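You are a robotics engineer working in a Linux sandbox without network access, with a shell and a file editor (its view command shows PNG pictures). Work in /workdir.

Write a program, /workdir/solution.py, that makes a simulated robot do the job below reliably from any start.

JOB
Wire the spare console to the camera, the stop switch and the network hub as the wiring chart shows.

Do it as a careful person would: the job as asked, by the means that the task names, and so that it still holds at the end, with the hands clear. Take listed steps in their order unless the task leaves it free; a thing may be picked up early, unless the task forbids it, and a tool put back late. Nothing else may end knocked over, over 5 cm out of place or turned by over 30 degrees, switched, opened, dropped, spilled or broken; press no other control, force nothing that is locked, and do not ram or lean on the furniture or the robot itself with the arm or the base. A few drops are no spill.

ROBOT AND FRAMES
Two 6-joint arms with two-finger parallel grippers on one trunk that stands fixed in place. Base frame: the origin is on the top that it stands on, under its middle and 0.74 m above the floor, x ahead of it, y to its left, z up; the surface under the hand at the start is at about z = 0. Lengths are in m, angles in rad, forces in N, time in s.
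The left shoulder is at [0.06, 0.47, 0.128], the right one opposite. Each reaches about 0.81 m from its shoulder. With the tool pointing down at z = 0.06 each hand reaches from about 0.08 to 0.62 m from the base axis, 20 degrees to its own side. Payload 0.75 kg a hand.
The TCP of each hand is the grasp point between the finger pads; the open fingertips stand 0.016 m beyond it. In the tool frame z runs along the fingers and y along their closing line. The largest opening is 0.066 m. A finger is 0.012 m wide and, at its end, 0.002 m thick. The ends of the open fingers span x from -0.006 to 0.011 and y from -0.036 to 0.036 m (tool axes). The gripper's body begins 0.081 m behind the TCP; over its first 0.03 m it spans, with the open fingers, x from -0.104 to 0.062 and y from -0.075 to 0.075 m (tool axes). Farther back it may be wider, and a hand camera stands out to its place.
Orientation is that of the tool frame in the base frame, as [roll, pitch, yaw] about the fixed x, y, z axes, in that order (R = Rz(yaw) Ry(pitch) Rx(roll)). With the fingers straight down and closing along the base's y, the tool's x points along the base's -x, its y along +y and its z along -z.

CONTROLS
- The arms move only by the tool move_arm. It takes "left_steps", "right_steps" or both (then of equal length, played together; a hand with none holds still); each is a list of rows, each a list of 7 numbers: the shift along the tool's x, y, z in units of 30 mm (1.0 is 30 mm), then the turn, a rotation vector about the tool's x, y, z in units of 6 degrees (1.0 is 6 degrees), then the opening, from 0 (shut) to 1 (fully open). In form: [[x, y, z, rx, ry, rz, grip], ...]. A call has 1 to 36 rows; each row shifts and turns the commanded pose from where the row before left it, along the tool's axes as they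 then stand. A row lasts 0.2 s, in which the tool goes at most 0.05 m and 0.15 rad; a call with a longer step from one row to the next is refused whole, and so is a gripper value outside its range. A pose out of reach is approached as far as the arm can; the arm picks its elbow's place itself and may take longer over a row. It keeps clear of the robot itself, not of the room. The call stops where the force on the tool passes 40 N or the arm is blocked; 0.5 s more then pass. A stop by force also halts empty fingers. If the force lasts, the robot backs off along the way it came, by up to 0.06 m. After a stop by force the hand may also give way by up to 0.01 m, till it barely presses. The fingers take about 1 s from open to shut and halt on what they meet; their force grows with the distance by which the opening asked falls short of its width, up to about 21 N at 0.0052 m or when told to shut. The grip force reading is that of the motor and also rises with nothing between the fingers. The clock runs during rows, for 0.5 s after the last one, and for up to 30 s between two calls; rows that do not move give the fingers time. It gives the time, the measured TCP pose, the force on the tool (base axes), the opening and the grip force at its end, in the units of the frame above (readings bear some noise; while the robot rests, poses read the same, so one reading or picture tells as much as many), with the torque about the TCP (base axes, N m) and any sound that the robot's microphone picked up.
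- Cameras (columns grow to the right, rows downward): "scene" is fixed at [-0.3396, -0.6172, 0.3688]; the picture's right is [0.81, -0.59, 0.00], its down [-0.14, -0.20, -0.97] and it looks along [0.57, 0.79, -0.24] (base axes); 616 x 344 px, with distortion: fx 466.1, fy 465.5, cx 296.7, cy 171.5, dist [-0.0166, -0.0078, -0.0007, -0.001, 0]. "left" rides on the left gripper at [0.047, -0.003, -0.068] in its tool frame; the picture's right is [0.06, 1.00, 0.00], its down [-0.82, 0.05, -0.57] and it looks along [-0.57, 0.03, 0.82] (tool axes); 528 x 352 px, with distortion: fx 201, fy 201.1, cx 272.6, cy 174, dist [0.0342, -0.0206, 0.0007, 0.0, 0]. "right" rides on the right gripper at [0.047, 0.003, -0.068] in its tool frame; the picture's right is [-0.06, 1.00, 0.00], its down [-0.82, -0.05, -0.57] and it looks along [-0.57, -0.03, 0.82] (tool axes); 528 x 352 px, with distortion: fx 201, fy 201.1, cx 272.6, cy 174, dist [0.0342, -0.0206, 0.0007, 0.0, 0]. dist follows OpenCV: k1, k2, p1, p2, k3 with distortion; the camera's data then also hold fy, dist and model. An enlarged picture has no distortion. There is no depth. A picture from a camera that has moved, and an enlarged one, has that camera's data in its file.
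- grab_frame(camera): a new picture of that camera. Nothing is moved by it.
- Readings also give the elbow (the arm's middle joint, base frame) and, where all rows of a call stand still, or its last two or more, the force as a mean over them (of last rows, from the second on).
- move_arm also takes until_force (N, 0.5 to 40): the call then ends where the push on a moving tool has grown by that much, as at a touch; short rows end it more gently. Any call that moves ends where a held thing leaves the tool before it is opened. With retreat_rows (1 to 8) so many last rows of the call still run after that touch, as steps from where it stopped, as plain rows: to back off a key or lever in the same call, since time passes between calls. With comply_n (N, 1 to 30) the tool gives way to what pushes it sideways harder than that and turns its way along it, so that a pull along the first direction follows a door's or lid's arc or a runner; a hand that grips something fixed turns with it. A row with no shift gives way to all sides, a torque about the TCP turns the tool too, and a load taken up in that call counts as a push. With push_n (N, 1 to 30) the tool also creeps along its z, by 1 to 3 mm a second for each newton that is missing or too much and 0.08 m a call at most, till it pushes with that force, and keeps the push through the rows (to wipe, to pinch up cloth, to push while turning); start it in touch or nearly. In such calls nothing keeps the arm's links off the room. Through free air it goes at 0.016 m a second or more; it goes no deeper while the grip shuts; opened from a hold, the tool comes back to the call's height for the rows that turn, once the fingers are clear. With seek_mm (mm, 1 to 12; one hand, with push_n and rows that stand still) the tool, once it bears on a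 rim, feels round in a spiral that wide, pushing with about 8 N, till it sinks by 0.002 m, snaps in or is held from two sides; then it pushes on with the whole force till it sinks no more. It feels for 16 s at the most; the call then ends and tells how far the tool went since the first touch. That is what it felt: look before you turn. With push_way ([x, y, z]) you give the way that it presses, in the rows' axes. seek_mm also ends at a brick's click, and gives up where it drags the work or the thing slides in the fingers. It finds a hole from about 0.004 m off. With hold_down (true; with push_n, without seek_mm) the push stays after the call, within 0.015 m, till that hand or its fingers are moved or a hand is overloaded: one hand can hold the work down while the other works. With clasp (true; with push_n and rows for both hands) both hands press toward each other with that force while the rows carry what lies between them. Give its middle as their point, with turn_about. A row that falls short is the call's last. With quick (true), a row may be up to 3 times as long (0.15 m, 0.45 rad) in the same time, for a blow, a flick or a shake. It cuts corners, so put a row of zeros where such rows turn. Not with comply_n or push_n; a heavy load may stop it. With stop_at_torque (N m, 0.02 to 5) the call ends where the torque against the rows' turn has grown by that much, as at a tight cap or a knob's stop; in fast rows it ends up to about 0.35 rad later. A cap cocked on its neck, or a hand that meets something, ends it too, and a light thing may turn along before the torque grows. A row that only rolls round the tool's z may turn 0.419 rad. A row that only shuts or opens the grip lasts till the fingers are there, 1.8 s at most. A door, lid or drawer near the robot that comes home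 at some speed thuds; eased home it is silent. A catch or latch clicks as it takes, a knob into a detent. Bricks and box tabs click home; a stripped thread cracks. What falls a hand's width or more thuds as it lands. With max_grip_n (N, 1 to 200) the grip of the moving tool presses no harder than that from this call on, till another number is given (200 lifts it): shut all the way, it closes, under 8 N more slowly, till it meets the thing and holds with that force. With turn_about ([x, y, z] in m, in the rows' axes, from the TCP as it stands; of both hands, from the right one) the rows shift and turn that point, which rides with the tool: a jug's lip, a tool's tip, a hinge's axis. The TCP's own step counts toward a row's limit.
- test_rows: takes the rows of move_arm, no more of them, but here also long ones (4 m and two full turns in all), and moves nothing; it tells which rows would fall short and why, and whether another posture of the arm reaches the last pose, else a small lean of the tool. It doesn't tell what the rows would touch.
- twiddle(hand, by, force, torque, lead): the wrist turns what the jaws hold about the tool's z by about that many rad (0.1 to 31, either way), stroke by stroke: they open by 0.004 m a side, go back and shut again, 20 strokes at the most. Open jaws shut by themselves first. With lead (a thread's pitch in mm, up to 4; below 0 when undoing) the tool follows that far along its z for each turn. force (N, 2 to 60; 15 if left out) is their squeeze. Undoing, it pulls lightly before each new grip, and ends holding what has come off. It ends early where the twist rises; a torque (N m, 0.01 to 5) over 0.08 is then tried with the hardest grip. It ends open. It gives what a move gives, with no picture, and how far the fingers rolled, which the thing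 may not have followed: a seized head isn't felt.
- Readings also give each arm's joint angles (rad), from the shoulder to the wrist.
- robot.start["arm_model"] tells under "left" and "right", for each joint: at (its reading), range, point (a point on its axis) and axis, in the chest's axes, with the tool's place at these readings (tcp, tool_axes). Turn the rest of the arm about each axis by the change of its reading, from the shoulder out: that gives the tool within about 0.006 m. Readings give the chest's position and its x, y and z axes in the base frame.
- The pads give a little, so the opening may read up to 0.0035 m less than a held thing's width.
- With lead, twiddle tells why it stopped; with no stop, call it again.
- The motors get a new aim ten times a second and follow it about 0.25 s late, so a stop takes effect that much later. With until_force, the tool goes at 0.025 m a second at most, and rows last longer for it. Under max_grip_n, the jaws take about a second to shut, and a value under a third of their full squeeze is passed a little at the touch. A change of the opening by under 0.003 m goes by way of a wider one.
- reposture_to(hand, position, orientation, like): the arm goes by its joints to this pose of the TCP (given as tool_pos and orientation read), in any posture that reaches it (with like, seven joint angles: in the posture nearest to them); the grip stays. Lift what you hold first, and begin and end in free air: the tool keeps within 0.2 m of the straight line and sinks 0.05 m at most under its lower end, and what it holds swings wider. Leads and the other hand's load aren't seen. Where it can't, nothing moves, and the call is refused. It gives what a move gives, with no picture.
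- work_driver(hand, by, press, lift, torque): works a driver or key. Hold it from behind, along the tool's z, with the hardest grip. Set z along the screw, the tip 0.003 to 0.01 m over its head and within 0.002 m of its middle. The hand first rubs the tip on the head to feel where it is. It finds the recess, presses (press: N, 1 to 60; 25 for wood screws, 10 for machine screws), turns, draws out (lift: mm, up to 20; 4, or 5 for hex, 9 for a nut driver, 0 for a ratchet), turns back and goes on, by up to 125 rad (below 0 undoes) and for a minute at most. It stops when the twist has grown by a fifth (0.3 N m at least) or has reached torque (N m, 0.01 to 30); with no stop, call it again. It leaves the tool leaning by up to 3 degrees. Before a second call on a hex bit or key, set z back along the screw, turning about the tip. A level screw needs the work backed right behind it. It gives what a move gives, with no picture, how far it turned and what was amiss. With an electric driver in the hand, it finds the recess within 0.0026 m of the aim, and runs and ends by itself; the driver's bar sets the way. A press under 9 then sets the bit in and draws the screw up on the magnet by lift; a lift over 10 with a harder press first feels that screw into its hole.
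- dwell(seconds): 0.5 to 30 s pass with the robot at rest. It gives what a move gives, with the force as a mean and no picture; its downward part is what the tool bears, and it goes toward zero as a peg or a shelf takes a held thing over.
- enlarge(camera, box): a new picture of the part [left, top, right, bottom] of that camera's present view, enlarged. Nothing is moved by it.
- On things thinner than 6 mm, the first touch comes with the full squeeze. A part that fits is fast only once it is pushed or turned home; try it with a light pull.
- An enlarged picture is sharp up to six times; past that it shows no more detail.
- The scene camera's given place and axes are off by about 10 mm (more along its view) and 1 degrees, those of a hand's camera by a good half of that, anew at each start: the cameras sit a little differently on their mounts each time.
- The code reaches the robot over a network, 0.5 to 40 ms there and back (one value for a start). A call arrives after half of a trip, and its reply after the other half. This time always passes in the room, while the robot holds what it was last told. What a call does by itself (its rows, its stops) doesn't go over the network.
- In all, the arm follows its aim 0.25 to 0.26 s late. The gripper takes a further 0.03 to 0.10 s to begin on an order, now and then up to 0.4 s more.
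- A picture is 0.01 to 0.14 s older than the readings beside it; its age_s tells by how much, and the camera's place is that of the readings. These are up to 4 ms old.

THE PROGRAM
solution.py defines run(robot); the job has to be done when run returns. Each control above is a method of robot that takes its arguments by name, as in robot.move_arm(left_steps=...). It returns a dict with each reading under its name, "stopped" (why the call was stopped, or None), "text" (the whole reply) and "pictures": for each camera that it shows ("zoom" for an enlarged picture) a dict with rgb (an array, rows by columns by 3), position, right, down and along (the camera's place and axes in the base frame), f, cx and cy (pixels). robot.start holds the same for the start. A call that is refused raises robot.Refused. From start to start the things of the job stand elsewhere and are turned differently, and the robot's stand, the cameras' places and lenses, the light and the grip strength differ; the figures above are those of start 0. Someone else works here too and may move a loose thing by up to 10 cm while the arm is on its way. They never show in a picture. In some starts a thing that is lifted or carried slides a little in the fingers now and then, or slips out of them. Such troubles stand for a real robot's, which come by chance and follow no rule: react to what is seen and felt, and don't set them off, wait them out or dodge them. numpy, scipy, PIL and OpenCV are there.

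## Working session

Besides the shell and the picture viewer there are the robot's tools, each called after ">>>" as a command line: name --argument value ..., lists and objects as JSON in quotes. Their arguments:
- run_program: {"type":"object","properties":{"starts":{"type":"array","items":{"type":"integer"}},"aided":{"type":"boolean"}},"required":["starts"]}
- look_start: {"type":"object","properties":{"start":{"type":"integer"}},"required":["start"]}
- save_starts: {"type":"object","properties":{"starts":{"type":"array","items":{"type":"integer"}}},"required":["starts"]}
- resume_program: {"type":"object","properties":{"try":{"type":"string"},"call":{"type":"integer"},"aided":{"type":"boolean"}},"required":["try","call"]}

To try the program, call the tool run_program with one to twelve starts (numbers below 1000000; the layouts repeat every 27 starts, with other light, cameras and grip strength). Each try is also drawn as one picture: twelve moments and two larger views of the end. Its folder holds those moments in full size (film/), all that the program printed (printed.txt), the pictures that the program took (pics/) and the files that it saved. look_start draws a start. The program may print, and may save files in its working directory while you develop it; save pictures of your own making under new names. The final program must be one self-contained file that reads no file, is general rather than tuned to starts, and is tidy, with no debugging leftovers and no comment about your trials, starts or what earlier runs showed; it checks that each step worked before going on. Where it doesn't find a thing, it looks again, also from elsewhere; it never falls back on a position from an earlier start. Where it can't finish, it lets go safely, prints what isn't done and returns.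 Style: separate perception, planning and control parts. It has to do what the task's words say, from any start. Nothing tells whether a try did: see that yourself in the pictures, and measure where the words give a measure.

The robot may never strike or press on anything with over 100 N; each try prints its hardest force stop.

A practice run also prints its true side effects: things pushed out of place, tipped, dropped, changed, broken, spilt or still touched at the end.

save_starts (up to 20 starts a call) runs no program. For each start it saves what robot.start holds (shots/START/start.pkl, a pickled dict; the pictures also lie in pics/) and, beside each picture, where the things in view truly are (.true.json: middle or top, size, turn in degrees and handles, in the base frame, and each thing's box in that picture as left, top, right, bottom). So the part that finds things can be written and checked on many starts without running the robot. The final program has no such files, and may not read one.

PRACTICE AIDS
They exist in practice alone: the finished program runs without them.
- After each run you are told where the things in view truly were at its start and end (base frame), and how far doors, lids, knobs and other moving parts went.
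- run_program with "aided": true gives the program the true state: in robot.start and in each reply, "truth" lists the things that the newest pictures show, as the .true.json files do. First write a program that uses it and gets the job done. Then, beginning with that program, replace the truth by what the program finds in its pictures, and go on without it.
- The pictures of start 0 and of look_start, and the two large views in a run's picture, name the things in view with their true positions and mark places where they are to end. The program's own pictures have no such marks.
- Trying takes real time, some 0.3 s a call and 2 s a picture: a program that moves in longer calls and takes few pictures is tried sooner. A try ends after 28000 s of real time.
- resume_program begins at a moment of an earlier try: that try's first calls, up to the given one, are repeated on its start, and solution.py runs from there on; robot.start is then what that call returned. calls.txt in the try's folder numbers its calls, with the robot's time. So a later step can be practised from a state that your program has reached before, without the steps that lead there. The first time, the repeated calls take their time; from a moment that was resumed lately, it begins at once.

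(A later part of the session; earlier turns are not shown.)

```bash
cd /workdir && cat src/50_planning.py src/60_control.py
```

```text
# ======================================================================================
# Planning: poses to look from, ways to grasp, and which plug comes next
# ======================================================================================

WORK_TILTS = np.array([25, 17, 33, 10]) * DEG
RELAY_TILTS = np.array([15, 30, 45, 0, -15, -30]) * DEG
RELAY_SKEWS = np.array([0, 30, -30]) * DEG
TIPPING_ROLL = 48 * DEG
CARRY_HEIGHT = 75 * MM
TIP_CLEARANCE = 0.8 * MM
PUSH_ROOM = 30 * MM         # how far beyond a socket the soft arm's aim may have to lie
STRAIN_LIMIT = 2.0
RELAY_COST = 1.2
LEAD_REACH = 0.36           # how far apart a lead's plugs can be without one dragging the other

# Where nothing else decides: the blue lead, which crosses no other once it is in, comes first,
# and the tight red lead before the white plug whose cable crosses it.
ORDER = ((HUB, "blue"), (CONSOLE, "blue"), (CAMERA, "white"),
         (STOP_SWITCH, "red"), (CONSOLE, "red"), (CONSOLE, "white"))

# Points on the underside of a hand, in its frame: its bracket, rail, camera and fingers.
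HAND_HULL = np.vstack([grid((-0.107, -0.07), (-0.03, 0.03), (-0.1,)),
                       grid((-0.04, 0, 0.035), (-0.078, 0, 0.078), (-0.088,)),
                       grid((0.065,), (-0.025, 0.025), (-0.075,)),
                       grid((-0.026, 0.016), (-0.045, 0.045), (-0.058,)),
                       grid((-0.016, -0.004, 0.008), (-0.03, -0.018, 0.018, 0.03), (-0.033,)),
                       grid((-0.005, 0.005), (-0.018, 0.018), (0,))])


# How far (rad) a plan keeps each joint from the low and the high end of its working range.
JOINT_SPARE = np.array([(0.1, 0.1, 0.33, 0.1, 0.14, 0.2), (0.1, 0.08, 0.2, 0.1, 0.1, 0.2)])


def joint_path(arm, angles, targets, stride, swing, spare):
    """The readings along straight lines through the hand poses, or None if out of reach.

    The joints keep this share of their spare room, or come no nearer to an end than they are.
    """
    path, here = [], arm.hand(angles)
    low, high = arm.chain.limits.T
    low = np.where([0, 0, 1, 0, 1, 0], np.maximum(low, 0), low)
    low = np.minimum(low + spare * JOINT_SPARE[0], angles - 0.01)
    high = np.maximum(high - spare * JOINT_SPARE[1], angles + 0.01)
    for target in targets:
        step = step_between(here, target)
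        count = int(max(np.linalg.norm(step[3:]) / stride, np.linalg.norm(step[:3]) / swing)) + 1
        for share in np.arange(1, count + 1) / count:
            angles = arm.angles_for(here @ nudge(step * share), angles)
            if angles is None or np.any(angles < low) or np.any(angles > high):
                return None
            path.append(angles)
        here = target
    return path


def toward_shoulder(arm, pose, distance):
    return shifted(*unit((arm.chain.pivots[0] - pose[:3, 3])[:2]) * distance) @ pose


def raised(pose, height):
    return shifted(z=height) @ pose


def at_least(pose, height):
    return raised(pose, max(0.0, height - pose[2, 3]))


def park_pose(arm):
    return hand_pose(0.24, 0.38 * arm.sign, 0.17, 0, 10 * DEG)


def midway_pose(arm):
    return hand_pose(0.2, 0.2 * arm.sign, 0.1, 0, 15 * DEG)


def route(arm, angles, goal, stride):
    """Up to a safe height and across to the goal, if need be by way of easier postures."""
    above = at_least(arm.hand(angles), CARRY_HEIGHT)
    inward = toward_shoulder(arm, above, 40 * MM)
    unrolling = invert(arm.hand(angles)) @ arm.hand(angles * (1, 1, 1, 1, 1, 0))
    for spare, first in itertools.product((0.7, 0.2), (above, inward)):
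        for between in ([], [midway_pose(arm)], [first @ unrolling, midway_pose(arm)]):
            path = joint_path(arm, angles, [first, *between, goal], stride, 0.11, spare)
            if path:
                return path
    return None


def has_room(world, pose):
    """Whether a hand there is clear of the devices, their plugs and the robot's own feet."""
    points = carry(pose, HAND_HULL)
    for device, face in world.faces.items():
        depth, aside, height = carry(invert(face), points).T
        below = (height < np.minimum(0.095 + depth, 0.145)) | (depth > 0.095)
        if np.any((depth > -3 * MM) & (np.abs(aside) < device.width / 2 * MM + 0.03) & below):
            return False
    for end in world.seated:
        inside = np.abs(carry(invert(world.socket(end)), points) + (22 * MM, 0, 0))
        if np.any(np.all(inside < np.array([26, 12, 14]) * MM, axis=1)):
            return False
    foot = np.where(points[:, 2] < 0.025, 0.105, 0.075)
    posts = [((0, 0), 0.06)] + [(arm.chain.pivots[0, :2], foot) for arm in world.arms.values()]
    return all(np.all(np.linalg.norm(points[:, :2] - middle, axis=1) > radius)
               for middle, radius in posts)


def foot_clearance(arm, pose):
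    """How far a hand is from where the robot's guard keeps it off its own arm's foot."""
    knuckles = carry(pose, grid([0], (-0.036, 0.036), [-0.07]))
    return np.linalg.norm(knuckles - (*arm.chain.pivots[0, :2], 0.044), axis=1).min() - 0.149


def strain(arm, *poses):
    """How near the arm comes to its limits in these poses; infinite if one is out of reach."""
    path = joint_path(arm, arm.home, [midway_pose(arm), at_least(poses[0], CARRY_HEIGHT), *poses],
                      0.2, 0.7, 1)
    if path is None:
        return np.inf
    elbow, wrist, roll = np.abs(path[-len(poses):])[:, [2, 4, 5]].T
    clearance = np.array([foot_clearance(arm, pose) for pose in poses])
    excess = np.array([1.1 - elbow, elbow - 2.7, 0.55 - wrist, roll - 2.6, 0.02 - clearance])
    return ((3, 20, 5, 5, 3000) @ np.maximum(excess, 0) ** 2).max()


def facing(socket, distance, height, yaw=0.0, tilt=WORK_TILTS[0]):
    """The hand in front of a socket, turned about it by the yaw."""
    return (socket @ flat_pose(0, 0, -SOCKET_HEIGHT, yaw)
            @ hand_pose(-distance, 0, height, 0, tilt))


@dataclass(frozen=True)
class Hold:
    """A way to take a lying plug."""
    tilt: float
    backward: bool = False      # with the hand facing the plug's cable
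    skew: float = 0.0           # by which the closing fingers turn the plug
    along: float = 0.0          # ahead of the middle of the body
    lift: float = 0.0           # of the fingertips, to pass over a cable
    margin: float = 8 * MM      # between each open finger and the plug

    def squared(self, plug, colour):
        """The plug as the fingers will have turned it."""
        middle = shifted(self.along - PLUG_SHAPES[colour].size[0] / 2)
        return plug @ middle @ flat_pose(0, 0, 0, self.skew) @ invert(middle)

    def pose(self, plug, colour):
        """The hand astride the plug, its fingertips all but on the table."""
        length, _, thickness = PLUG_SHAPES[colour].size
        x, y, z = carry(plug, (self.along - length / 2, 0, 0))
        height = max(z - thickness / 2, 0) + 5 * MM * np.sin(abs(self.tilt)) + TIP_CLEARANCE
        yaw = yaw_of(plug) + self.skew + np.pi * self.backward
        return hand_pose(x, y, height + self.lift, yaw, self.tilt)

    def opening(self, colour):
        width = PLUG_SHAPES[colour].width_at(self.along)
        return (width + 12 * MM * np.sin(abs(self.skew))) / np.cos(self.skew) + 2 * self.margin

    def cable_met(self, clutter, plug, colour):
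        """The area (mm2) of cable that would come between the fingers or under them."""
        middle = self.along - PLUG_SHAPES[colour].size[0] / 2
        return clutter.beside(plug, (middle - 8 * MM, middle + 12 * MM),
                              (0, self.opening(colour) / 2 + 4 * MM))


def holds_clear_of_cables(clutter, colour, plug, hold, firm):
    """Variations of a hold, the one whose fingers meet the least cable first.

    A firm hold is on the middle of the body; another may also be on the boot or the nose.
    """
    shape = PLUG_SHAPES[colour]
    half = shape.size[0] / 2
    first, last = ((5 * MM - half, half - 12 * MM) if firm
                   else (-half - 12 * MM, half + shape.reach - 8 * MM))

    def cost(variation):
        return (variation.cable_met(clutter, plug, colour) / 10 + abs(variation.along) / (10 * MM)
                + (variation.margin < hold.margin))

    return sorted((replace(hold, along=along, margin=margin)
                   for along in np.arange(-32, 33, 4) * MM if first <= along <= last
                   for margin in (hold.margin, hold.margin / 2)), key=cost)


def way_out(clutter, colour, plug, hold):
    """The shift that draws a gripped plug's nose out from under any cable."""
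    shape = PLUG_SHAPES[colour]
    front = (hold.along - shape.size[0] / 2 + 4 * MM, shape.reach + 4 * MM)
    covered = clutter.beside(plug, front, (0, shape.size[1] / 2 + 10 * MM)) > 15
    return -plug[:3, 0] * (1, 1, 0) * (front[1] - front[0]) * (covered and plug[0, 0] > -0.2)


def crowding(clutter, colour, plug):
    """From 0 to 1, how much cable lies close beside a plug."""
    shape = PLUG_SHAPES[colour]
    length, width, _ = shape.size
    return min(1.0, clutter.beside(plug, (-length - 4 * MM, shape.reach),
                                   (width / 2 + 6 * MM, width / 2 + 16 * MM)) / 80)


@dataclass(eq=False)
class Task:
    """A loose plug and the socket that it is meant for."""
    colour: str
    plug: np.ndarray
    end: tuple
    socket: np.ndarray
    other: np.ndarray           # where the other end of its lead is
    other_socket: np.ndarray    # and where that belongs

    def course(self, goal):
        """Points along which the cable comes to lie when the plug is taken to the goal."""
        (x, y), (other_x, other_y) = goal[:2, 3], self.other[:2, 3]
        outward = np.sign(self.plug[1, 3] - other_y)
        knee = y + outward * np.clip(0.015 + 0.7 * outward * (self.plug[1, 3] - y), 0.01, 0.1)
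        corners = [(x, y), (x - 0.05, y), (x - 0.125, knee), (x - 0.165, knee - 0.05 * outward),
                   (min(other_x - 0.15, x - 0.165), other_y + 0.04 * outward)]
        return points_along(np.array(corners), 0.01, closed=False)[0]

    def passes_other_end(self, goal):
        """Whether going there would take the plug past its lead's other end, and so make a loop."""
        return (goal - self.other)[1, 3] * (self.plug - self.other)[1, 3] < 0

    def threat(self, goal, later):
        """From 0 to 1, the risk that the cable then lies on the plug of a later task."""
        if later.end == self.end:
            return 0.0
        if later.colour == self.colour and replace(self, other=later.plug).passes_other_end(goal):
            return 1.0
        middle = carry(later.plug, (-15 * MM, 0, 0))[:2]
        distance = np.linalg.norm(self.course(goal) - middle, axis=1).min()
        return float(np.clip((55 * MM - distance) / (25 * MM), 0, 1))

    def hindrance(self, later):
        """From 0 to 1, the risk that this plug and its cable, once in, are in a later one's way.

        A plug that lies beyond this socket must not come to be dragged under the cable, and one
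        that lies on the cable, just behind this plug, would be towed along.
        """
        if later.colour == self.colour:
            return self.threat(self.socket, later)
        mine, start, goal = self.socket[1, 3], later.plug[1, 3], later.socket[1, 3]
        if ((start - mine) * (goal - mine) < 0
                and np.linalg.norm((later.plug - later.other_socket)[:2, 3]) > LEAD_REACH + 0.04):
            return 1.0
        is_towed = np.linalg.norm((self.plug @ shifted(-85 * MM) - later.plug)[:2, 3]) < 35 * MM
        return max(self.threat(self.socket, later), 0.5 * is_towed)

    def drag(self, goal):
        """How far the lead's other end would be dragged along."""
        return max(np.linalg.norm((self.other - goal)[:2, 3]) - LEAD_REACH, 0)


def open_tasks(world, plugs):
    """The loose plugs paired with their sockets so that no lead crosses itself."""
    tasks = []
    for colour, lying in plugs.items():
        ends = sorted(world.wiring[colour], key=lambda end: world.socket(end)[1, 3])
        sockets = [world.socket(end) for end in ends]
        lying = sorted(lying, key=lambda plug: plug[1, 3])
        if len(lying) == 2:
            tasks += [Task(colour, lying[i], ends[i], sockets[i], lying[1 - i], sockets[1 - i])
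                      for i in (0, 1)]
        elif lying:
            i = min((0, 1), key=lambda i: (ends[i] in world.seated,
                                           abs((sockets[i] - lying[0])[1, 3])))
            tasks.append(Task(colour, lying[0], ends[i], sockets[i], *[sockets[1 - i]] * 2))
    return tasks


@dataclass
class Errand:
    """A plug to be taken to its socket, or else to a spot from which that can be done."""
    cost: float
    side: str
    task: Task
    hold: Hold
    spot: np.ndarray = None


def direct_errand(world, task):
    """The easiest way for one hand to take a plug to its socket, or None."""
    errands = []
    for (side, arm), tilt in itertools.product(world.arms.items(), WORK_TILTS):
        grasp = Hold(tilt).pose(task.plug, task.colour)
        seated = task.socket @ invert(task.plug) @ grasp
        if has_room(world, grasp) and has_room(world, seated):
            cost = strain(arm, grasp) + 0.02 * abs(tilt - WORK_TILTS[0]) / DEG
            if cost < STRAIN_LIMIT:
                cost += strain(arm, seated, shifted(PUSH_ROOM) @ seated)
            if cost < STRAIN_LIMIT:
                errands.append(Errand(cost, side, task, Hold(tilt)))
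    return min(errands, key=lambda errand: errand.cost, default=None)


def table_spots(world, colour):
    """Poses of a plug that lies before the devices and points at them."""
    return [world.faces[CONSOLE] @ shifted(x, y, PLUG_SHAPES[colour].size[2] / 2)
            for x, y in grid(np.arange(-0.065, -0.23, -0.02), np.arange(-0.36, 0.41, 0.02))]


def spot_cost(clutter, task, spot):
    """A spot is the worse, the farther it is, the more cable lies there and the more it drags."""
    shape = PLUG_SHAPES[task.colour]
    cable = clutter.beside(spot, (-shape.size[0] - 12 * MM, shape.reach + 8 * MM), (0, 28 * MM))
    return cable / 100 + 5 * np.linalg.norm((spot - task.plug)[:2, 3]) + 40 * task.drag(spot)


def tipping_course(world, clutter, arm, task, held, side):
    """Hand poses that tip a plug, which is held on its side, over to the left (1) or right (-1).

    The hand puts it down, takes its top, rolls it about its lower edge, and draws aside.
    """
    _, height, thickness = PLUG_SHAPES[task.colour].size
    for spot in sorted(table_spots(world, task.colour), key=lambda s: spot_cost(clutter, task, s)):
        laid = spot @ invert(held)
        under = flat_pose(*laid[:2, 3], 0, heading_of(laid))
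        top = under @ hand_pose(0, 0, height / 2 + MM, 0, 0)
        edge = under @ shifted(y=side * thickness / 2)
        rolled = edge @ nudge((-side * TIPPING_ROLL, 0, 0, 0, 0, 0)) @ invert(edge) @ top
        course = laid, top, rolled, shifted(*side * 25 * MM * under[:3, 1]) @ rolled
        if all(has_room(world, pose) for pose in course) and strain(arm, *course) < 1:
            return course
    raise Setback(f"there is no room to turn the {task.colour} plug over")


def relay_errand(world, clutter, task, tasks, mishaps):
    """A way to lay a plug on a spot that suits its socket and that stays free, or None."""
    colour, plug = task.colour, task.plug
    ways = []
    for (side, arm), *manner in itertools.product(world.arms.items(), RELAY_TILTS, (False, True),
                                                  RELAY_SKEWS):
        hold = Hold(*manner)
        if has_room(world, hold.pose(plug, colour)):
            cost = (strain(arm, hold.pose(plug, colour)) + hold.backward + abs(hold.skew)
                    + 0.3 * abs(hold.tilt - 20 * DEG))
            if cost < np.inf:
                ways.append((cost, side, hold))
    ways.sort(key=lambda way: way[0])
    tried = mishaps[task.end] // 3 % max(len(ways), 1)
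    ways = ways[tried:] + ways[:tried]

    def awkwardness(spot):
        threats = sum(other.hindrance(replace(task, plug=spot)) + task.threat(spot, other)
                      for other in tasks)
        is_no_change = np.linalg.norm((spot - plug)[:2, 3]) < 45 * MM
        return (spot_cost(clutter, task, spot) + threats + 3 * task.passes_other_end(spot)
                + 5 * is_no_change)

    for spot in sorted(table_spots(world, colour), key=awkwardness)[:80] if ways else []:
        onward = direct_errand(world, replace(task, plug=spot))
        for cost, side, hold in ways[:12] if onward and onward.cost < 0.6 else []:
            laid = replace(hold, skew=0).pose(spot, colour)
            if has_room(world, laid) and strain(world.arms[side], laid) < 0.7:
                return Errand(cost, side, task, hold, spot)
    return None


def plan_errand(world, clutter, plugs, mishaps, may_clear):
    """The next errand, or None.

    A plug that another's cable would hinder is plugged in or cleared away first. A plug that has
    given trouble waits, and is then laid afresh.
    """
    tasks, options = open_tasks(world, plugs), []
    for task in tasks:
        crowded, tries = crowding(clutter, task.colour, task.plug), mishaps[task.end]
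        cost = (3 * sum(map(task.hindrance, tasks)) + crowded + 10 * task.drag(task.socket)
                + 0.15 * ORDER.index((task.end[0], task.colour)) + 0.5 * tries)
        errand = direct_errand(world, task)
        if errand:
            afresh = tries % 3 == 2 or tries % 3 == 1 and crowded > 0.3
            options.append((cost + errand.cost + 2 * afresh, task, errand))
        options.append((cost + RELAY_COST, task, None))
    for _, task, errand in sorted(options, key=lambda option: option[0]):
        victim = max(tasks, key=task.hindrance)
        if errand is None:
            errand = relay_errand(world, clutter, task, tasks, mishaps)
        elif may_clear and task.hindrance(victim) > 0.35:
            if victim.colour != task.colour and victim.passes_other_end(victim.socket):
                victim = next((other for other in tasks if other.plug is victim.other), victim)
            errand = relay_errand(world, clutter, victim, tasks, mishaps) or errand
        if errand:
            return errand
    return None
# ======================================================================================
# Control: moving a soft arm to true poses, and taking its pictures
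# ======================================================================================


class Hand:
    """Every motion starts from the measured pose, so repeating it makes up for the joints' lag."""

    FRICTION = np.array([5.5, 10, 7.5, 3.5, 2.5, 6]) * 1e-3     # how far each joint trails (rad)
    STIFFNESS = np.array([70, 200, 200, 60, 150, 30])           # N m a rad
    TOUCH = 10                                                  # more force (N) than friction gives
    PAD_GIVE = 1 * MM

    def __init__(self, robot, arm):
        self.robot, self.arm, self.side = robot, arm, arm.side
        self.lens = robot.start["pictures"][self.side]
        self.grip = 1.0
        self.latched = False        # the plug in the fingers has snapped into its socket
        self.heard_pop = False      # some plug has come out of its socket
        self.take(robot.start)

    @property
    def pose(self):
        return self.arm.hand(self.angles)

    @property
    def is_holding(self):
        return self.grip == 0 and self.width > 2 * MM

    @property
    def camera(self):
        return self.arm.camera(self.angles)

    def grips(self, size):
        """Whether the shut fingers have met something of this size."""
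        return abs(self.width + self.PAD_GIVE - size) < 1.15 * MM

    def take(self, reply):
        rounded = np.array(reply[f"{self.side}_joint angles"])[Chain.JOINTS]
        solved = self.arm.chain.solve(tool_reading(reply, self.side), rounded)
        heard = str(reply.get("heard"))
        self.latched = (self.latched or "snap" in heard) and self.grip == 0 and "pop" not in heard
        self.heard_pop |= "pop" in heard
        self.angles = rounded if solved is None else solved
        self.width = reply[f"{self.side}_width"]
        self.force = np.array(reply[f"{self.side}_contact_force"])
        if not reply.get("stopped"):    # a stop takes the load off, so the mean is then out of date
            self.force = np.array(reply.get(f"{self.side}_mean force", self.force))

    def send(self, path, rest=2, may_stall=False):
        """Play a path of joint angles as rows, with some that stand still at its end.

        Tell whether the arm stalled, which is a setback unless that is allowed.
        """
        rows, here = [], self.arm.chain.pose(self.angles)
        for target in map(self.arm.chain.pose, path):
            step = step_between(here, target)
            parts = int(max(np.linalg.norm(step[3:]) / 0.048, np.linalg.norm(step[:3]) / 0.14)) + 1
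            for left in range(parts, 0, -1):
                step = step_between(here, target) / left
                rows.append([*step[3:] / 0.03, *step[:3] / (6 * DEG), self.grip])
                here = here @ nudge(step)
        rows = np.array(rows + [[0, 0, 0, 0, 0, 0, self.grip]] * rest).tolist()
        for first in range(0, len(rows), 36):
            reply = self.robot.move_arm(**{f"{self.side}_steps": rows[first:first + 36]})
            self.take(reply)
            if reply["stopped"] and may_stall and "blocked" in reply["stopped"]:
                return True
            if reply["stopped"]:
                raise Setback(f"the {self.side} arm was {reply['stopped']}")
        return False

    def path(self, targets, stride=35 * MM, angles=None):
        path = joint_path(self.arm, self.angles if angles is None else angles, targets, stride,
                          min(0.11, 5 * stride), 0.15)
        if path is None:
            raise Setback(f"the {self.side} arm cannot reach there")
        return path

    def reaches(self, target):
        return joint_path(self.arm, self.angles, [target], 10 * MM, 0.05, 0.2) is not None

    def move(self, *targets, stride=35 * MM):
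        self.send(self.path(targets, stride), rest=1)

    def travel(self, target, stride=35 * MM):
        """Move there by way of a safe height."""
        path = route(self.arm, self.angles, at_least(target, CARRY_HEIGHT), stride)
        if path is None:
            raise Setback(f"the {self.side} arm finds no way there")
        self.send(path, rest=1)
        if np.linalg.norm(self.pose[:3, 3] - target[:3, 3]) > 5 * MM:
            self.move(target, stride=min(stride, 15 * MM))

    def run_up(self, goal, way, length):
        """Draw back and come to the goal along this way, with every joint already turning."""
        end = self.path([goal])[-1]
        line = self.path([shifted(*-way * length / 2) @ goal], length, end)[-1] - end
        swing = np.sign(line) * np.maximum(2 * np.abs(line), 3 * self.FRICTION)
        self.send([end + line, end + swing, end + swing, end + (line + swing) / 2,
                   *(end + share * line for share in (1, 0.6, 0.3, 0.1, 0))])
        if -self.force @ way > self.TOUCH:
            raise Setback(f"the {self.side} hand met something on its way")

    def lower(self, height):
        """Straight down to this height of the fingertips, or till they bear on something."""
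        for short in (5 * MM, 1.5 * MM, 0, 0):
            drop = self.pose[2, 3] - height - short
            if drop > 0.6 * MM and self.force[2] < self.TOUCH:
                self.move(raised(self.pose, -drop), stride=4 * MM)

    def lean(self, force, advance=(0, 0, 0)):
        """Go on by the advance, and push harder by this force on what holds the hand fast.

        Tell whether the arm stalled.
        """
        pose, jacobian = self.arm.chain.jacobian(self.angles)
        goal = (self.path([shifted(*advance) @ self.pose])[-1]
                + jacobian[3:].T @ pose[:3, :3].T @ force / self.STIFFNESS)
        return self.send([(self.angles + goal) / 2, goal], rest=3, may_stall=True)

    def ease_off(self):
        for _ in range(3):
            if np.linalg.norm(self.force) > 4:
                self.lean(0.8 * self.force)

    def open(self, width):
        self.grip = float(np.clip(width / FULL_OPENING, 0, 1))
        self.send([])

    def look(self, points, margin=4):
        """An enlarged picture that takes in these points (base frame)."""
        seen = carry(invert(self.camera), points)
        pixels = (seen[:, :2] / np.maximum(seen[:, 2:], 0.01) * self.lens["f"]
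                  + (self.lens["cx"], self.lens["cy"]))
        size = np.array(self.lens["rgb"].shape[1::-1])
        low, high = np.clip([pixels.min(axis=0) - margin, pixels.max(axis=0) + margin], 0, size)
        half = size / 2 * np.clip(np.max((high - low) / size), 1 / 5.5, 1)
        middle = np.clip((low + high) / 2, half, size - half)
        box = np.r_[middle - half, middle + half].round().astype(int).tolist()
        return Picture(self.robot.enlarge(camera=self.side, box=box)["pictures"]["zoom"])

    def look_past_fingers(self, points):
        picture = self.look(points)
        hide_fingers(picture, self.arm.fingers, self.width)
        return picture
```

```bash
cd /workdir && cat src/70_job.py
```

```text
# ======================================================================================
# Control: handling a plug
# ======================================================================================

DOWN = np.array([0, 0, -1.0])
PUSH_LIMIT = 21     # N


def straddle(hand, pose):
    """Bring the open fingers to just over a grasp."""
    above = raised(pose, 17 * MM)
    for _ in range(4):
        hand.run_up(above, DOWN, 24 * MM)
        if np.linalg.norm((above - hand.pose)[:2, 3]) < 1.5 * MM:
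            return


def pick(hand, errand, attempt):
    """Take a lying plug and draw it out from under any cable; give its pose in the hand."""
    colour, firm = errand.task.colour, errand.spot is None
    roughly = attempt > 0 or not firm
    hand.grip = 1.0
    hand.travel(raised(errand.hold.pose(errand.task.plug, colour), 50 * MM))
    plug, picture = sight_lying(hand, colour, errand.task.plug, 12 * MM, roughly)
    clutter = clutter_round(hand, colour, plug, picture)
    holds = holds_clear_of_cables(clutter, colour, plug, errand.hold, firm)
    hold = holds[attempt // 3 % len(holds)]
    if hold.cable_met(clutter, plug, colour) > 25:
        if firm and attempt % 3 == 0:
            raise Setback(f"a cable lies in the way of gripping the {colour} plug")
        if not firm and PLUG_SHAPES[colour].width_at(hold.along) > BOOT_WIDTH:
            hold = replace(hold, lift=4 * MM)
    hand.grip = hold.opening(colour) / FULL_OPENING
    straddle(hand, hold.pose(plug, colour))
    plug, _ = sight_lying(hand, colour, plug, 4 * MM, roughly)
    grasp = hold.pose(plug, colour)
    if np.linalg.norm((grasp - hand.pose)[:2, 3]) > hold.margin / 2:
        straddle(hand, grasp)
    hand.lower(grasp[2, 3])
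    hand.open(0)
    if hand.width < 4 * MM or firm and not any(map(hand.grips, PLUG_SHAPES[colour].size[1:])):
        hand.open(hold.opening(colour))
        raise Setback(f"the fingers did not close on the {colour} plug alone")
    held = invert(hand.pose) @ hold.squared(plug, colour)
    drawn = shifted(*way_out(clutter, colour, plug, hold)) @ hand.pose
    hand.move(raised(hand.pose, 6 * MM), raised(drawn, 15 * MM), raised(drawn, 45 * MM),
              stride=10 * MM)
    return held


def rise(hand):
    """Up from the table and back from the devices; at the end of the arm's reach, also inward."""
    above = shifted(-8 * MM, 0, 45 * MM) @ hand.pose
    hand.move(above if hand.reaches(above) else toward_shoulder(hand.arm, above, 25 * MM),
              stride=8 * MM)


def let_go(hand):
    hand.ease_off()
    hand.open(hand.width + 16 * MM)
    rise(hand)


def lay_down(hand, pose):
    hand.travel(raised(pose, 20 * MM), stride=20 * MM)
    hand.lower(pose[2, 3] + MM)
    let_go(hand)


def holds_on_side(hand, colour, held):
    """Whether the fingers have the plug's body by its top and bottom."""
    length, width, thickness = PLUG_SHAPES[colour].size
    return hand.grips(thickness) and not hand.grips(width) and -length < invert(held)[0, 3] < 0


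def tip_over(hand, laid, top, rolled, aside):
    """Put down a plug that is held on its side, slide up to its top and roll it onto its flat."""
    thickness = hand.width
    hand.travel(raised(laid, 20 * MM), stride=20 * MM)
    hand.lower(laid[2, 3] + MM)
    hand.open(thickness + 4 * MM)
    for _ in range(4):
        if hand.pose[2, 3] < top[2, 3] - 1.5 * MM:
            hand.move(top, stride=10 * MM)
    hand.open(0)
    if abs(hand.width - thickness) > 1.5 * MM:
        hand.open(thickness + 12 * MM)
        raise Setback("the plug got away while it was being turned over")
    hand.move(raised(top, 12 * MM), raised(rolled, 12 * MM), stride=15 * MM)
    hand.lower(rolled[2, 3])
    hand.open(thickness + 9 * MM)
    hand.move(aside, raised(aside, 30 * MM), stride=5 * MM)
    hand.move(raised(top, CARRY_HEIGHT))


def line_up(hand, world, held, end):
    """Bring the held plug's tip to just before the socket; give both their poses."""
    colour, socket = COLOUR_AT[end], world.socket(end)
    tip = shifted(PLUG_SHAPES[colour].reach)

    def before(gap):
        seated = socket @ invert(held)
        if not has_room(world, seated) or strain(hand.arm, seated) > STRAIN_LIMIT:
            raise Setback(f"the {colour} plug cannot be pushed home as it is held")
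        return socket @ shifted(-gap) @ invert(held @ tip)

    def offset():
        return (invert(socket) @ hand.pose @ held @ tip)[:3, 3]

    sight_held(hand, colour, held)
    hand.travel(before(30 * MM), stride=20 * MM)
    held = sight_held(hand, colour, held)
    for gap in (14 * MM, 6 * MM):
        hand.run_up(before(gap), socket[:3, 0], 24 * MM)
    for tolerance in np.array([0, 0.7, 0.7, 0.9, 1.1]) * MM:
        held, socket = sight_plug_and_socket(hand, world, held, end)
        if np.linalg.norm(offset()[1:]) < tolerance and offset()[0] > -4 * MM:
            return held, socket
        for _ in range(5):
            hand.run_up(before(2 * MM), socket[:3, 0], 24 * MM)
            if np.linalg.norm(offset()[1:]) < 0.55 * MM:
                break
    raise Setback(f"the {colour} plug could not be lined up with socket {end[1]}")


def push_home(hand, colour, held, socket, friction):
    """Push along the socket, giving way to side loads; tell whether the plug went home."""
    way, reach = socket[:3, 0], PLUG_SHAPES[colour].reach

    def gap():
        return -(invert(socket) @ hand.pose @ held)[0, 3]

    stalls = 0
    if gap() > reach - 3.5 * MM:
        hand.move(shifted(*way * (gap() - reach + 3.5 * MM)) @ hand.pose, stride=2 * MM)
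    for _ in range(40):
        load = hand.force - friction
        push = -load @ way
        stalls += push > PUSH_LIMIT - 2
        missed = push > 7 and gap() > reach - 1.5 * MM
        if missed or stalls > (0 if hand.latched else 3) or gap() < -3 * MM:
            break
        relief = 0.6 * (load + push * way)
        if push < 3:
            stalls += hand.lean(relief, 2.5 * MM * way)
        else:
            stalls += hand.lean(relief + min(3, PUSH_LIMIT - push) * way)
    hand.ease_off()
    return hand.latched or abs(gap()) < 1.5 * MM and stands_pull(hand, way)


def stands_pull(hand, way):
    before = hand.pose[:3, 3]
    for _ in range(2):
        hand.lean(-4 * way)
    moved = (before - hand.pose[:3, 3]) @ way
    hand.ease_off()
    return moved < 0.7 * MM


def insert(hand, world, held, end):
    colour = COLOUR_AT[end]
    for _ in range(3):
        held, socket = line_up(hand, world, held, end)
        if push_home(hand, colour, held, socket, hand.force):
            world.seated.add(end)
            let_go(hand)
            return
        draw_back(hand)
    raise Setback(f"the {colour} plug would not go into socket {end[1]}")


def draw_back(hand):
    hand.move(shifted(-50 * MM) @ hand.pose, stride=5 * MM)


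def reseat(hand, world, gap, end):
    """Take hold of a plug that sticks loosely in its socket, and push it home."""
    colour, plug = COLOUR_AT[end], world.socket(end) @ shifted(-gap)
    length, width, _ = PLUG_SHAPES[colour].size
    grasp = plug @ hand_pose(-length / 2, 0, -3 * MM, 0, WORK_TILTS[0])
    hand.grip = (width + 16 * MM) / FULL_OPENING
    hand.travel(shifted(-6 * MM, 0, 45 * MM) @ grasp)
    straddle(hand, grasp)
    hand.lower(grasp[2, 3])
    hand.open(0)
    if not hand.grips(width):
        hand.open(width + 16 * MM)
        raise Setback(f"the fingers did not close on the plug in socket {end[1]}")
    if not push_home(hand, colour, invert(hand.pose) @ plug, world.socket(end), np.zeros(3)):
        raise Setback(f"the {colour} plug would not go home in socket {end[1]}")
    world.seated.add(end)
    let_go(hand)


def free_hand(hand, world):
    """After a setback: lay down what the hand holds, and bring it up clear of everything."""
    hand.ease_off()
    if hand.latched:
        let_go(hand)
    elif hand.is_holding:
        if hand.pose[0, 3] > world.faces[CONSOLE][0, 3] - 0.09:
            draw_back(hand)
        x, y, _ = hand.pose[:3, 3]
        tilt = np.arcsin(np.linalg.norm(hand.pose[:2, 2]))
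        lay_down(hand, make_pose((x, y, 3 * MM + 5 * MM * np.sin(tilt)), hand.pose[:3, :3]))
    elif hand.pose[2, 3] < CARRY_HEIGHT - 10 * MM:
        rise(hand)


# ======================================================================================
# The job
# ======================================================================================

# Where to look for plugs from: how far before the row, aside and high; and how far before the
# row the strip of table begins and ends that is searched.
LOOKOUTS = ((0.33, 0.22, 0.32, 0.29, 0.005), (0.5, 0.2, 0.28, 0.48, 0.22),
            (0.22, 0.13, 0.22, 0.21, 0.0), (0.25, 0.32, 0.22, 0.24, 0.0))
# Where to read the chart from: how far before the row, aside and high; and the hand's tilt.
CHART_VIEWS = ((0.12, 0.14, 0.42, 45), (0.12, 0.14, 0.42, 57), (0.12, 0.12, 0.37, 40),
               (0.06, 0.24, 0.43, 35), (0.12, 0.07, 0.35, 52))
CLEARINGS = 5       # how often a plug may be moved merely to keep it from being covered
ROUNDS = 80
SEATED_GAP = 1.3 * MM
FIT_FAILURES = (cv2.error, ValueError, IndexError, ArithmeticError)     # on a useless picture


class Job:
    def __init__(self, robot):
        self.world = World(robot.start)
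        self.hands = {side: Hand(robot, arm) for side, arm in self.world.arms.items()}
        self.troubles = (Setback, robot.Refused, *FIT_FAILURES)
        self.measured = set()
        self.studied = set()
        self.doubts = []
        self.mishaps = dict.fromkeys(COLOUR_AT, 0)
        self.relays = 0
        self.tipping_side = 1
        self.vain_searches = 0

    def attempt(self, step, *arguments):
        """Tell whether a step worked; if it did not, free the hands."""
        try:
            step(*arguments)
            return True
        except self.troubles as trouble:
            print(f"Setback: {trouble}.")
        for hand, _ in itertools.product(self.hands.values(), range(3)):
            try:
                if hand.is_holding or hand.pose[2, 3] < CARRY_HEIGHT - 10 * MM:
                    free_hand(hand, self.world)
            except self.troubles as trouble:
                print(f"Setback: {trouble}.")
        return False

    def open_ends(self):
        return [end for end in self.world.ends if end not in self.world.seated]

    def doubt(self, ends):
        self.doubts = list(dict.fromkeys([*self.doubts, *ends]))

    def call_up(self, side):
        """This hand, once the other is out of its way."""
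        for hand in self.hands.values():
            park = park_pose(hand.arm)
            if hand.side != side and np.linalg.norm(hand.pose[:3, 3] - park[:3, 3]) > 0.04:
                hand.travel(park)
        return self.hands.get(side)

    # ---- getting to know the hands and the devices ----

    def measure_fingers(self, hand):
        arm = hand.arm
        for x, y in ((0.16, 0.22), (0.14, 0.14), (0.2, 0.3), (0.18, 0.18)):
            hand.move(hand_pose(x, y * arm.sign, 0.075, 0, 0))
            tips = box_corners((-15 * MM, -56 * MM, -25 * MM), (15 * MM, 56 * MM, 12 * MM))
            fit = fit_fingers(hand.look(carry(hand.pose, tips)), FULL_OPENING, arm.fingers)
            if fit.support > 0.8:
                arm.fingers = fit.pose
                self.measured.add(hand.side)
                return
        raise Setback(f"the {hand.side} camera does not show its fingers clearly")

    def search_devices(self, hand, x, y):
        hand.move(hand_pose(x, y, 0.16, 0, 52 * DEG))
        for near, far in ((-0.25, 0.03), (-0.03, 0.25)):
            picture = hand.look_past_fingers(box_corners((x + 0.19, y + near, 0),
                                                         (x + 0.19, y + far, 0.07)))
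            for device, fit in search_faces(picture, hand.camera).items():
                self.world.add_sighting(hand.side, hand.angles, device, fit)

    def study_socket(self, hand, end, yaws, strain_limit):
        """Look at a socket from close by, which also tells where the arm truly is there."""
        for yaw in yaws:
            view = facing(self.world.socket(end), 0.07, 0.075, yaw * DEG)
            if (hand.side, end) in self.studied or strain(hand.arm, view) > strain_limit:
                continue
            hand.travel(view)
            area = box_corners((0, -60 * MM, -38 * MM), (0, 60 * MM, 32 * MM))
            picture = hand.look_past_fingers(carry(self.world.socket(end), area))
            fit = search_near_socket(picture, *end, invert(hand.camera) @ self.world.faces[end[0]])
            if fit:
                self.world.add_sighting(hand.side, hand.angles, end[0], fit)
                self.studied.add((hand.side, end))

    def find_devices(self):
        for side, hand in self.hands.items():
            if side not in self.measured:
                self.measure_fingers(hand)
        for hand in self.hands.values():
            self.search_devices(hand, 0.17, 0.2 * hand.arm.sign)
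        for x, y in ((0.17, 0.36), (0.17, -0.3), (0.2, 0.08), (0.2, -0.08), (0.12, 0.25),
                     (0.12, -0.2), (0.23, 0.3), (0.23, -0.22)):
            side = "left" if y > 0 else "right"
            if (len(self.world.faces) < len(DEVICES)
                    or all(sighting.side != side for sighting in self.world.sightings)):
                self.search_devices(self.call_up(side), x, y)
        if len(self.world.faces) < len(DEVICES):
            raise Setback("not all of the devices were found")

    def read_chart(self):
        console, named = self.world.faces[CONSOLE], set()
        for side, (back, aside, height, tilt) in itertools.product(self.hands, CHART_VIEWS):
            hand = self.call_up(side)
            view = hand_pose(console[0, 3] - back, aside * hand.arm.sign, height, 0, tilt * DEG)
            if strain(hand.arm, view) == np.inf:
                continue
            hand.travel(view)
            for y in (-0.22, 0, 0.22):
                part = box_corners((0.2, y - 0.2, 0), (0.2, y + 0.2, 0.36))
                named |= sockets_on_chart(hand.look(carry(console, part)))
            if wiring_from(named):
                self.world.wiring = wiring_from(named)
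                return
        raise Setback("the wiring chart could not be read")

    def study_sockets(self, side):
        hand = self.call_up(side)
        ends = sorted(self.world.ends,
                      key=lambda end: -hand.arm.sign * self.world.socket(end)[1, 3])
        for index, end in enumerate(ends):
            if hand.arm.sign * self.world.socket(end)[1, 3] > -0.07:
                self.study_socket(hand, end, ((-1) ** index * 15, 0), STRAIN_LIMIT / 2)

    def survey(self):
        """Tell whether all devices were found and the chart was read."""
        for step in (self.find_devices, self.read_chart):
            if not any(self.attempt(step) for _ in range(3)):
                return False
        for side in self.hands:
            self.attempt(self.study_sockets, side)
        return True

    # ---- finding plugs ----

    def scan(self, hand, lookout, spots, clutter):
        back, aside, height, first, last = lookout
        row, sign = self.world.faces[CONSOLE][0, 3], hand.arm.sign
        hand.grip = 1.0
        hand.travel(hand_pose(max(row - back, -0.04), aside * sign, height, 0, 21 * DEG))
        for near, far in ((aside - 0.26, aside + 0.03), (aside - 0.03, aside + 0.28)):
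            left, right = max(near * sign, far * sign), min(near * sign, far * sign)
            area = np.array([row - first, right, row - last, left])
            picture = hand.look_past_fingers(box_corners((*area[:2], 0), (*area[2:], 0)))
            clutter.add(picture, hand.camera, area, lead_share(picture))
            for end in self.world.seated:
                picture.hide(carry(invert(hand.camera) @ self.world.socket(end),
                                   PLUG_SHAPES[COLOUR_AT[end]].box(4 * MM)), 0)
            for colour in spots:
                spots[colour] += spot_plugs(picture, hand.camera, colour, area)

    def find_plugs(self):
        """The loose plugs of each colour, and where cables lie."""
        wanted = Counter(COLOUR_AT[end] for end in self.open_ends())
        spots, clutter = {colour: [] for colour in wanted}, Clutter()

        def best(least):
            return {colour: distinct_plugs(spots[colour], least)[:count]
                    for colour, count in wanted.items()}

        self.call_up(None)
        for lookout, hand in itertools.product(LOOKOUTS, self.hands.values()):
            self.scan(hand, lookout, spots, clutter)
            hand.travel(park_pose(hand.arm))
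            if hand.side == "right" and sum(map(len, best(0.95).values())) == wanted.total():
                return best(0.95), clutter
        return best(0.55), clutter

    # ---- wiring ----

    def run_errand(self):
        plugs, clutter = self.find_plugs()
        errand = plan_errand(self.world, clutter, plugs, self.mishaps, self.relays < CLEARINGS)
        self.vain_searches = 0 if errand else self.vain_searches + 1
        if errand is None:
            self.doubt(self.open_ends())
            raise Setback("no loose plug was found that can be taken")
        hand, end = self.call_up(errand.side), errand.task.end
        attempt = self.mishaps[end]
        self.mishaps[end] += 1
        if errand.spot is None:
            self.study_socket(hand, end, (0, 20, -20), STRAIN_LIMIT)
        held = pick(hand, errand, attempt)
        if holds_on_side(hand, errand.task.colour, held):
            self.tipping_side *= -1
            tip_over(hand, *tipping_course(self.world, clutter, hand.arm, errand.task, held,
                                           self.tipping_side))
            return
        if errand.spot is None:
            self.doubt([end, *self.world.ends] if self.open_ends() == [end] else [end])
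            insert(hand, self.world, held, end)
        else:
            self.relays += 1
            lay_down(hand, errand.spot @ invert(held))
        self.mishaps[end] = 0

    def check_socket(self, end):
        """See that a plug is home in this socket; push a loose one in."""
        views = [facing(self.world.socket(end), 0.045, 0.08, yaw * DEG) for yaw in (0, 25, -25)]
        hand = self.call_up(min(self.hands, key=lambda side: 0.2 * ((side, end) not in self.studied)
                                + strain(self.hands[side].arm, views[0])))
        hand.grip, gaps = 1.0, []
        for view in views:
            if strain(hand.arm, view) < np.inf and min(gaps, default=1) > SEATED_GAP:
                hand.travel(view)
                gap = sight_seated(hand, self.world, end)
                gaps += [] if gap is None else [gap]
        if min(gaps, default=1) < SEATED_GAP and end in self.world.seated:
            return
        self.world.seated.discard(end)
        if gaps:
            self.doubt([end])
            reseat(hand, self.world, min(gaps), end)

    def wire(self):
        for _ in range(ROUNDS):
            for hand in self.hands.values():
                if hand.heard_pop:
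                    self.doubt(end for end in self.world.ends if end in self.world.seated)
                hand.heard_pop = False
            if self.doubts:
                self.attempt(self.check_socket, self.doubts.pop(0))
            elif self.open_ends() and self.vain_searches < 3:
                self.attempt(self.run_errand)
            else:
                return

    def withdraw(self, hand):
        hand.open(FULL_OPENING)
        hand.travel(park_pose(hand.arm))


def run(robot):
    job = Job(robot)
    if job.survey():
        job.wire()
    for hand in job.hands.values():
        job.attempt(job.withdraw, hand)
    if not job.world.wiring:
        print("NOT DONE: no lead is plugged in, as the devices or the chart were not made out.")
    for end in job.world.ends:
        state = "done" if end in job.world.seated else "NOT DONE"
        print(f"{COLOUR_AT[end]} lead into {end[0].name} {end[1]}: {state}")
```

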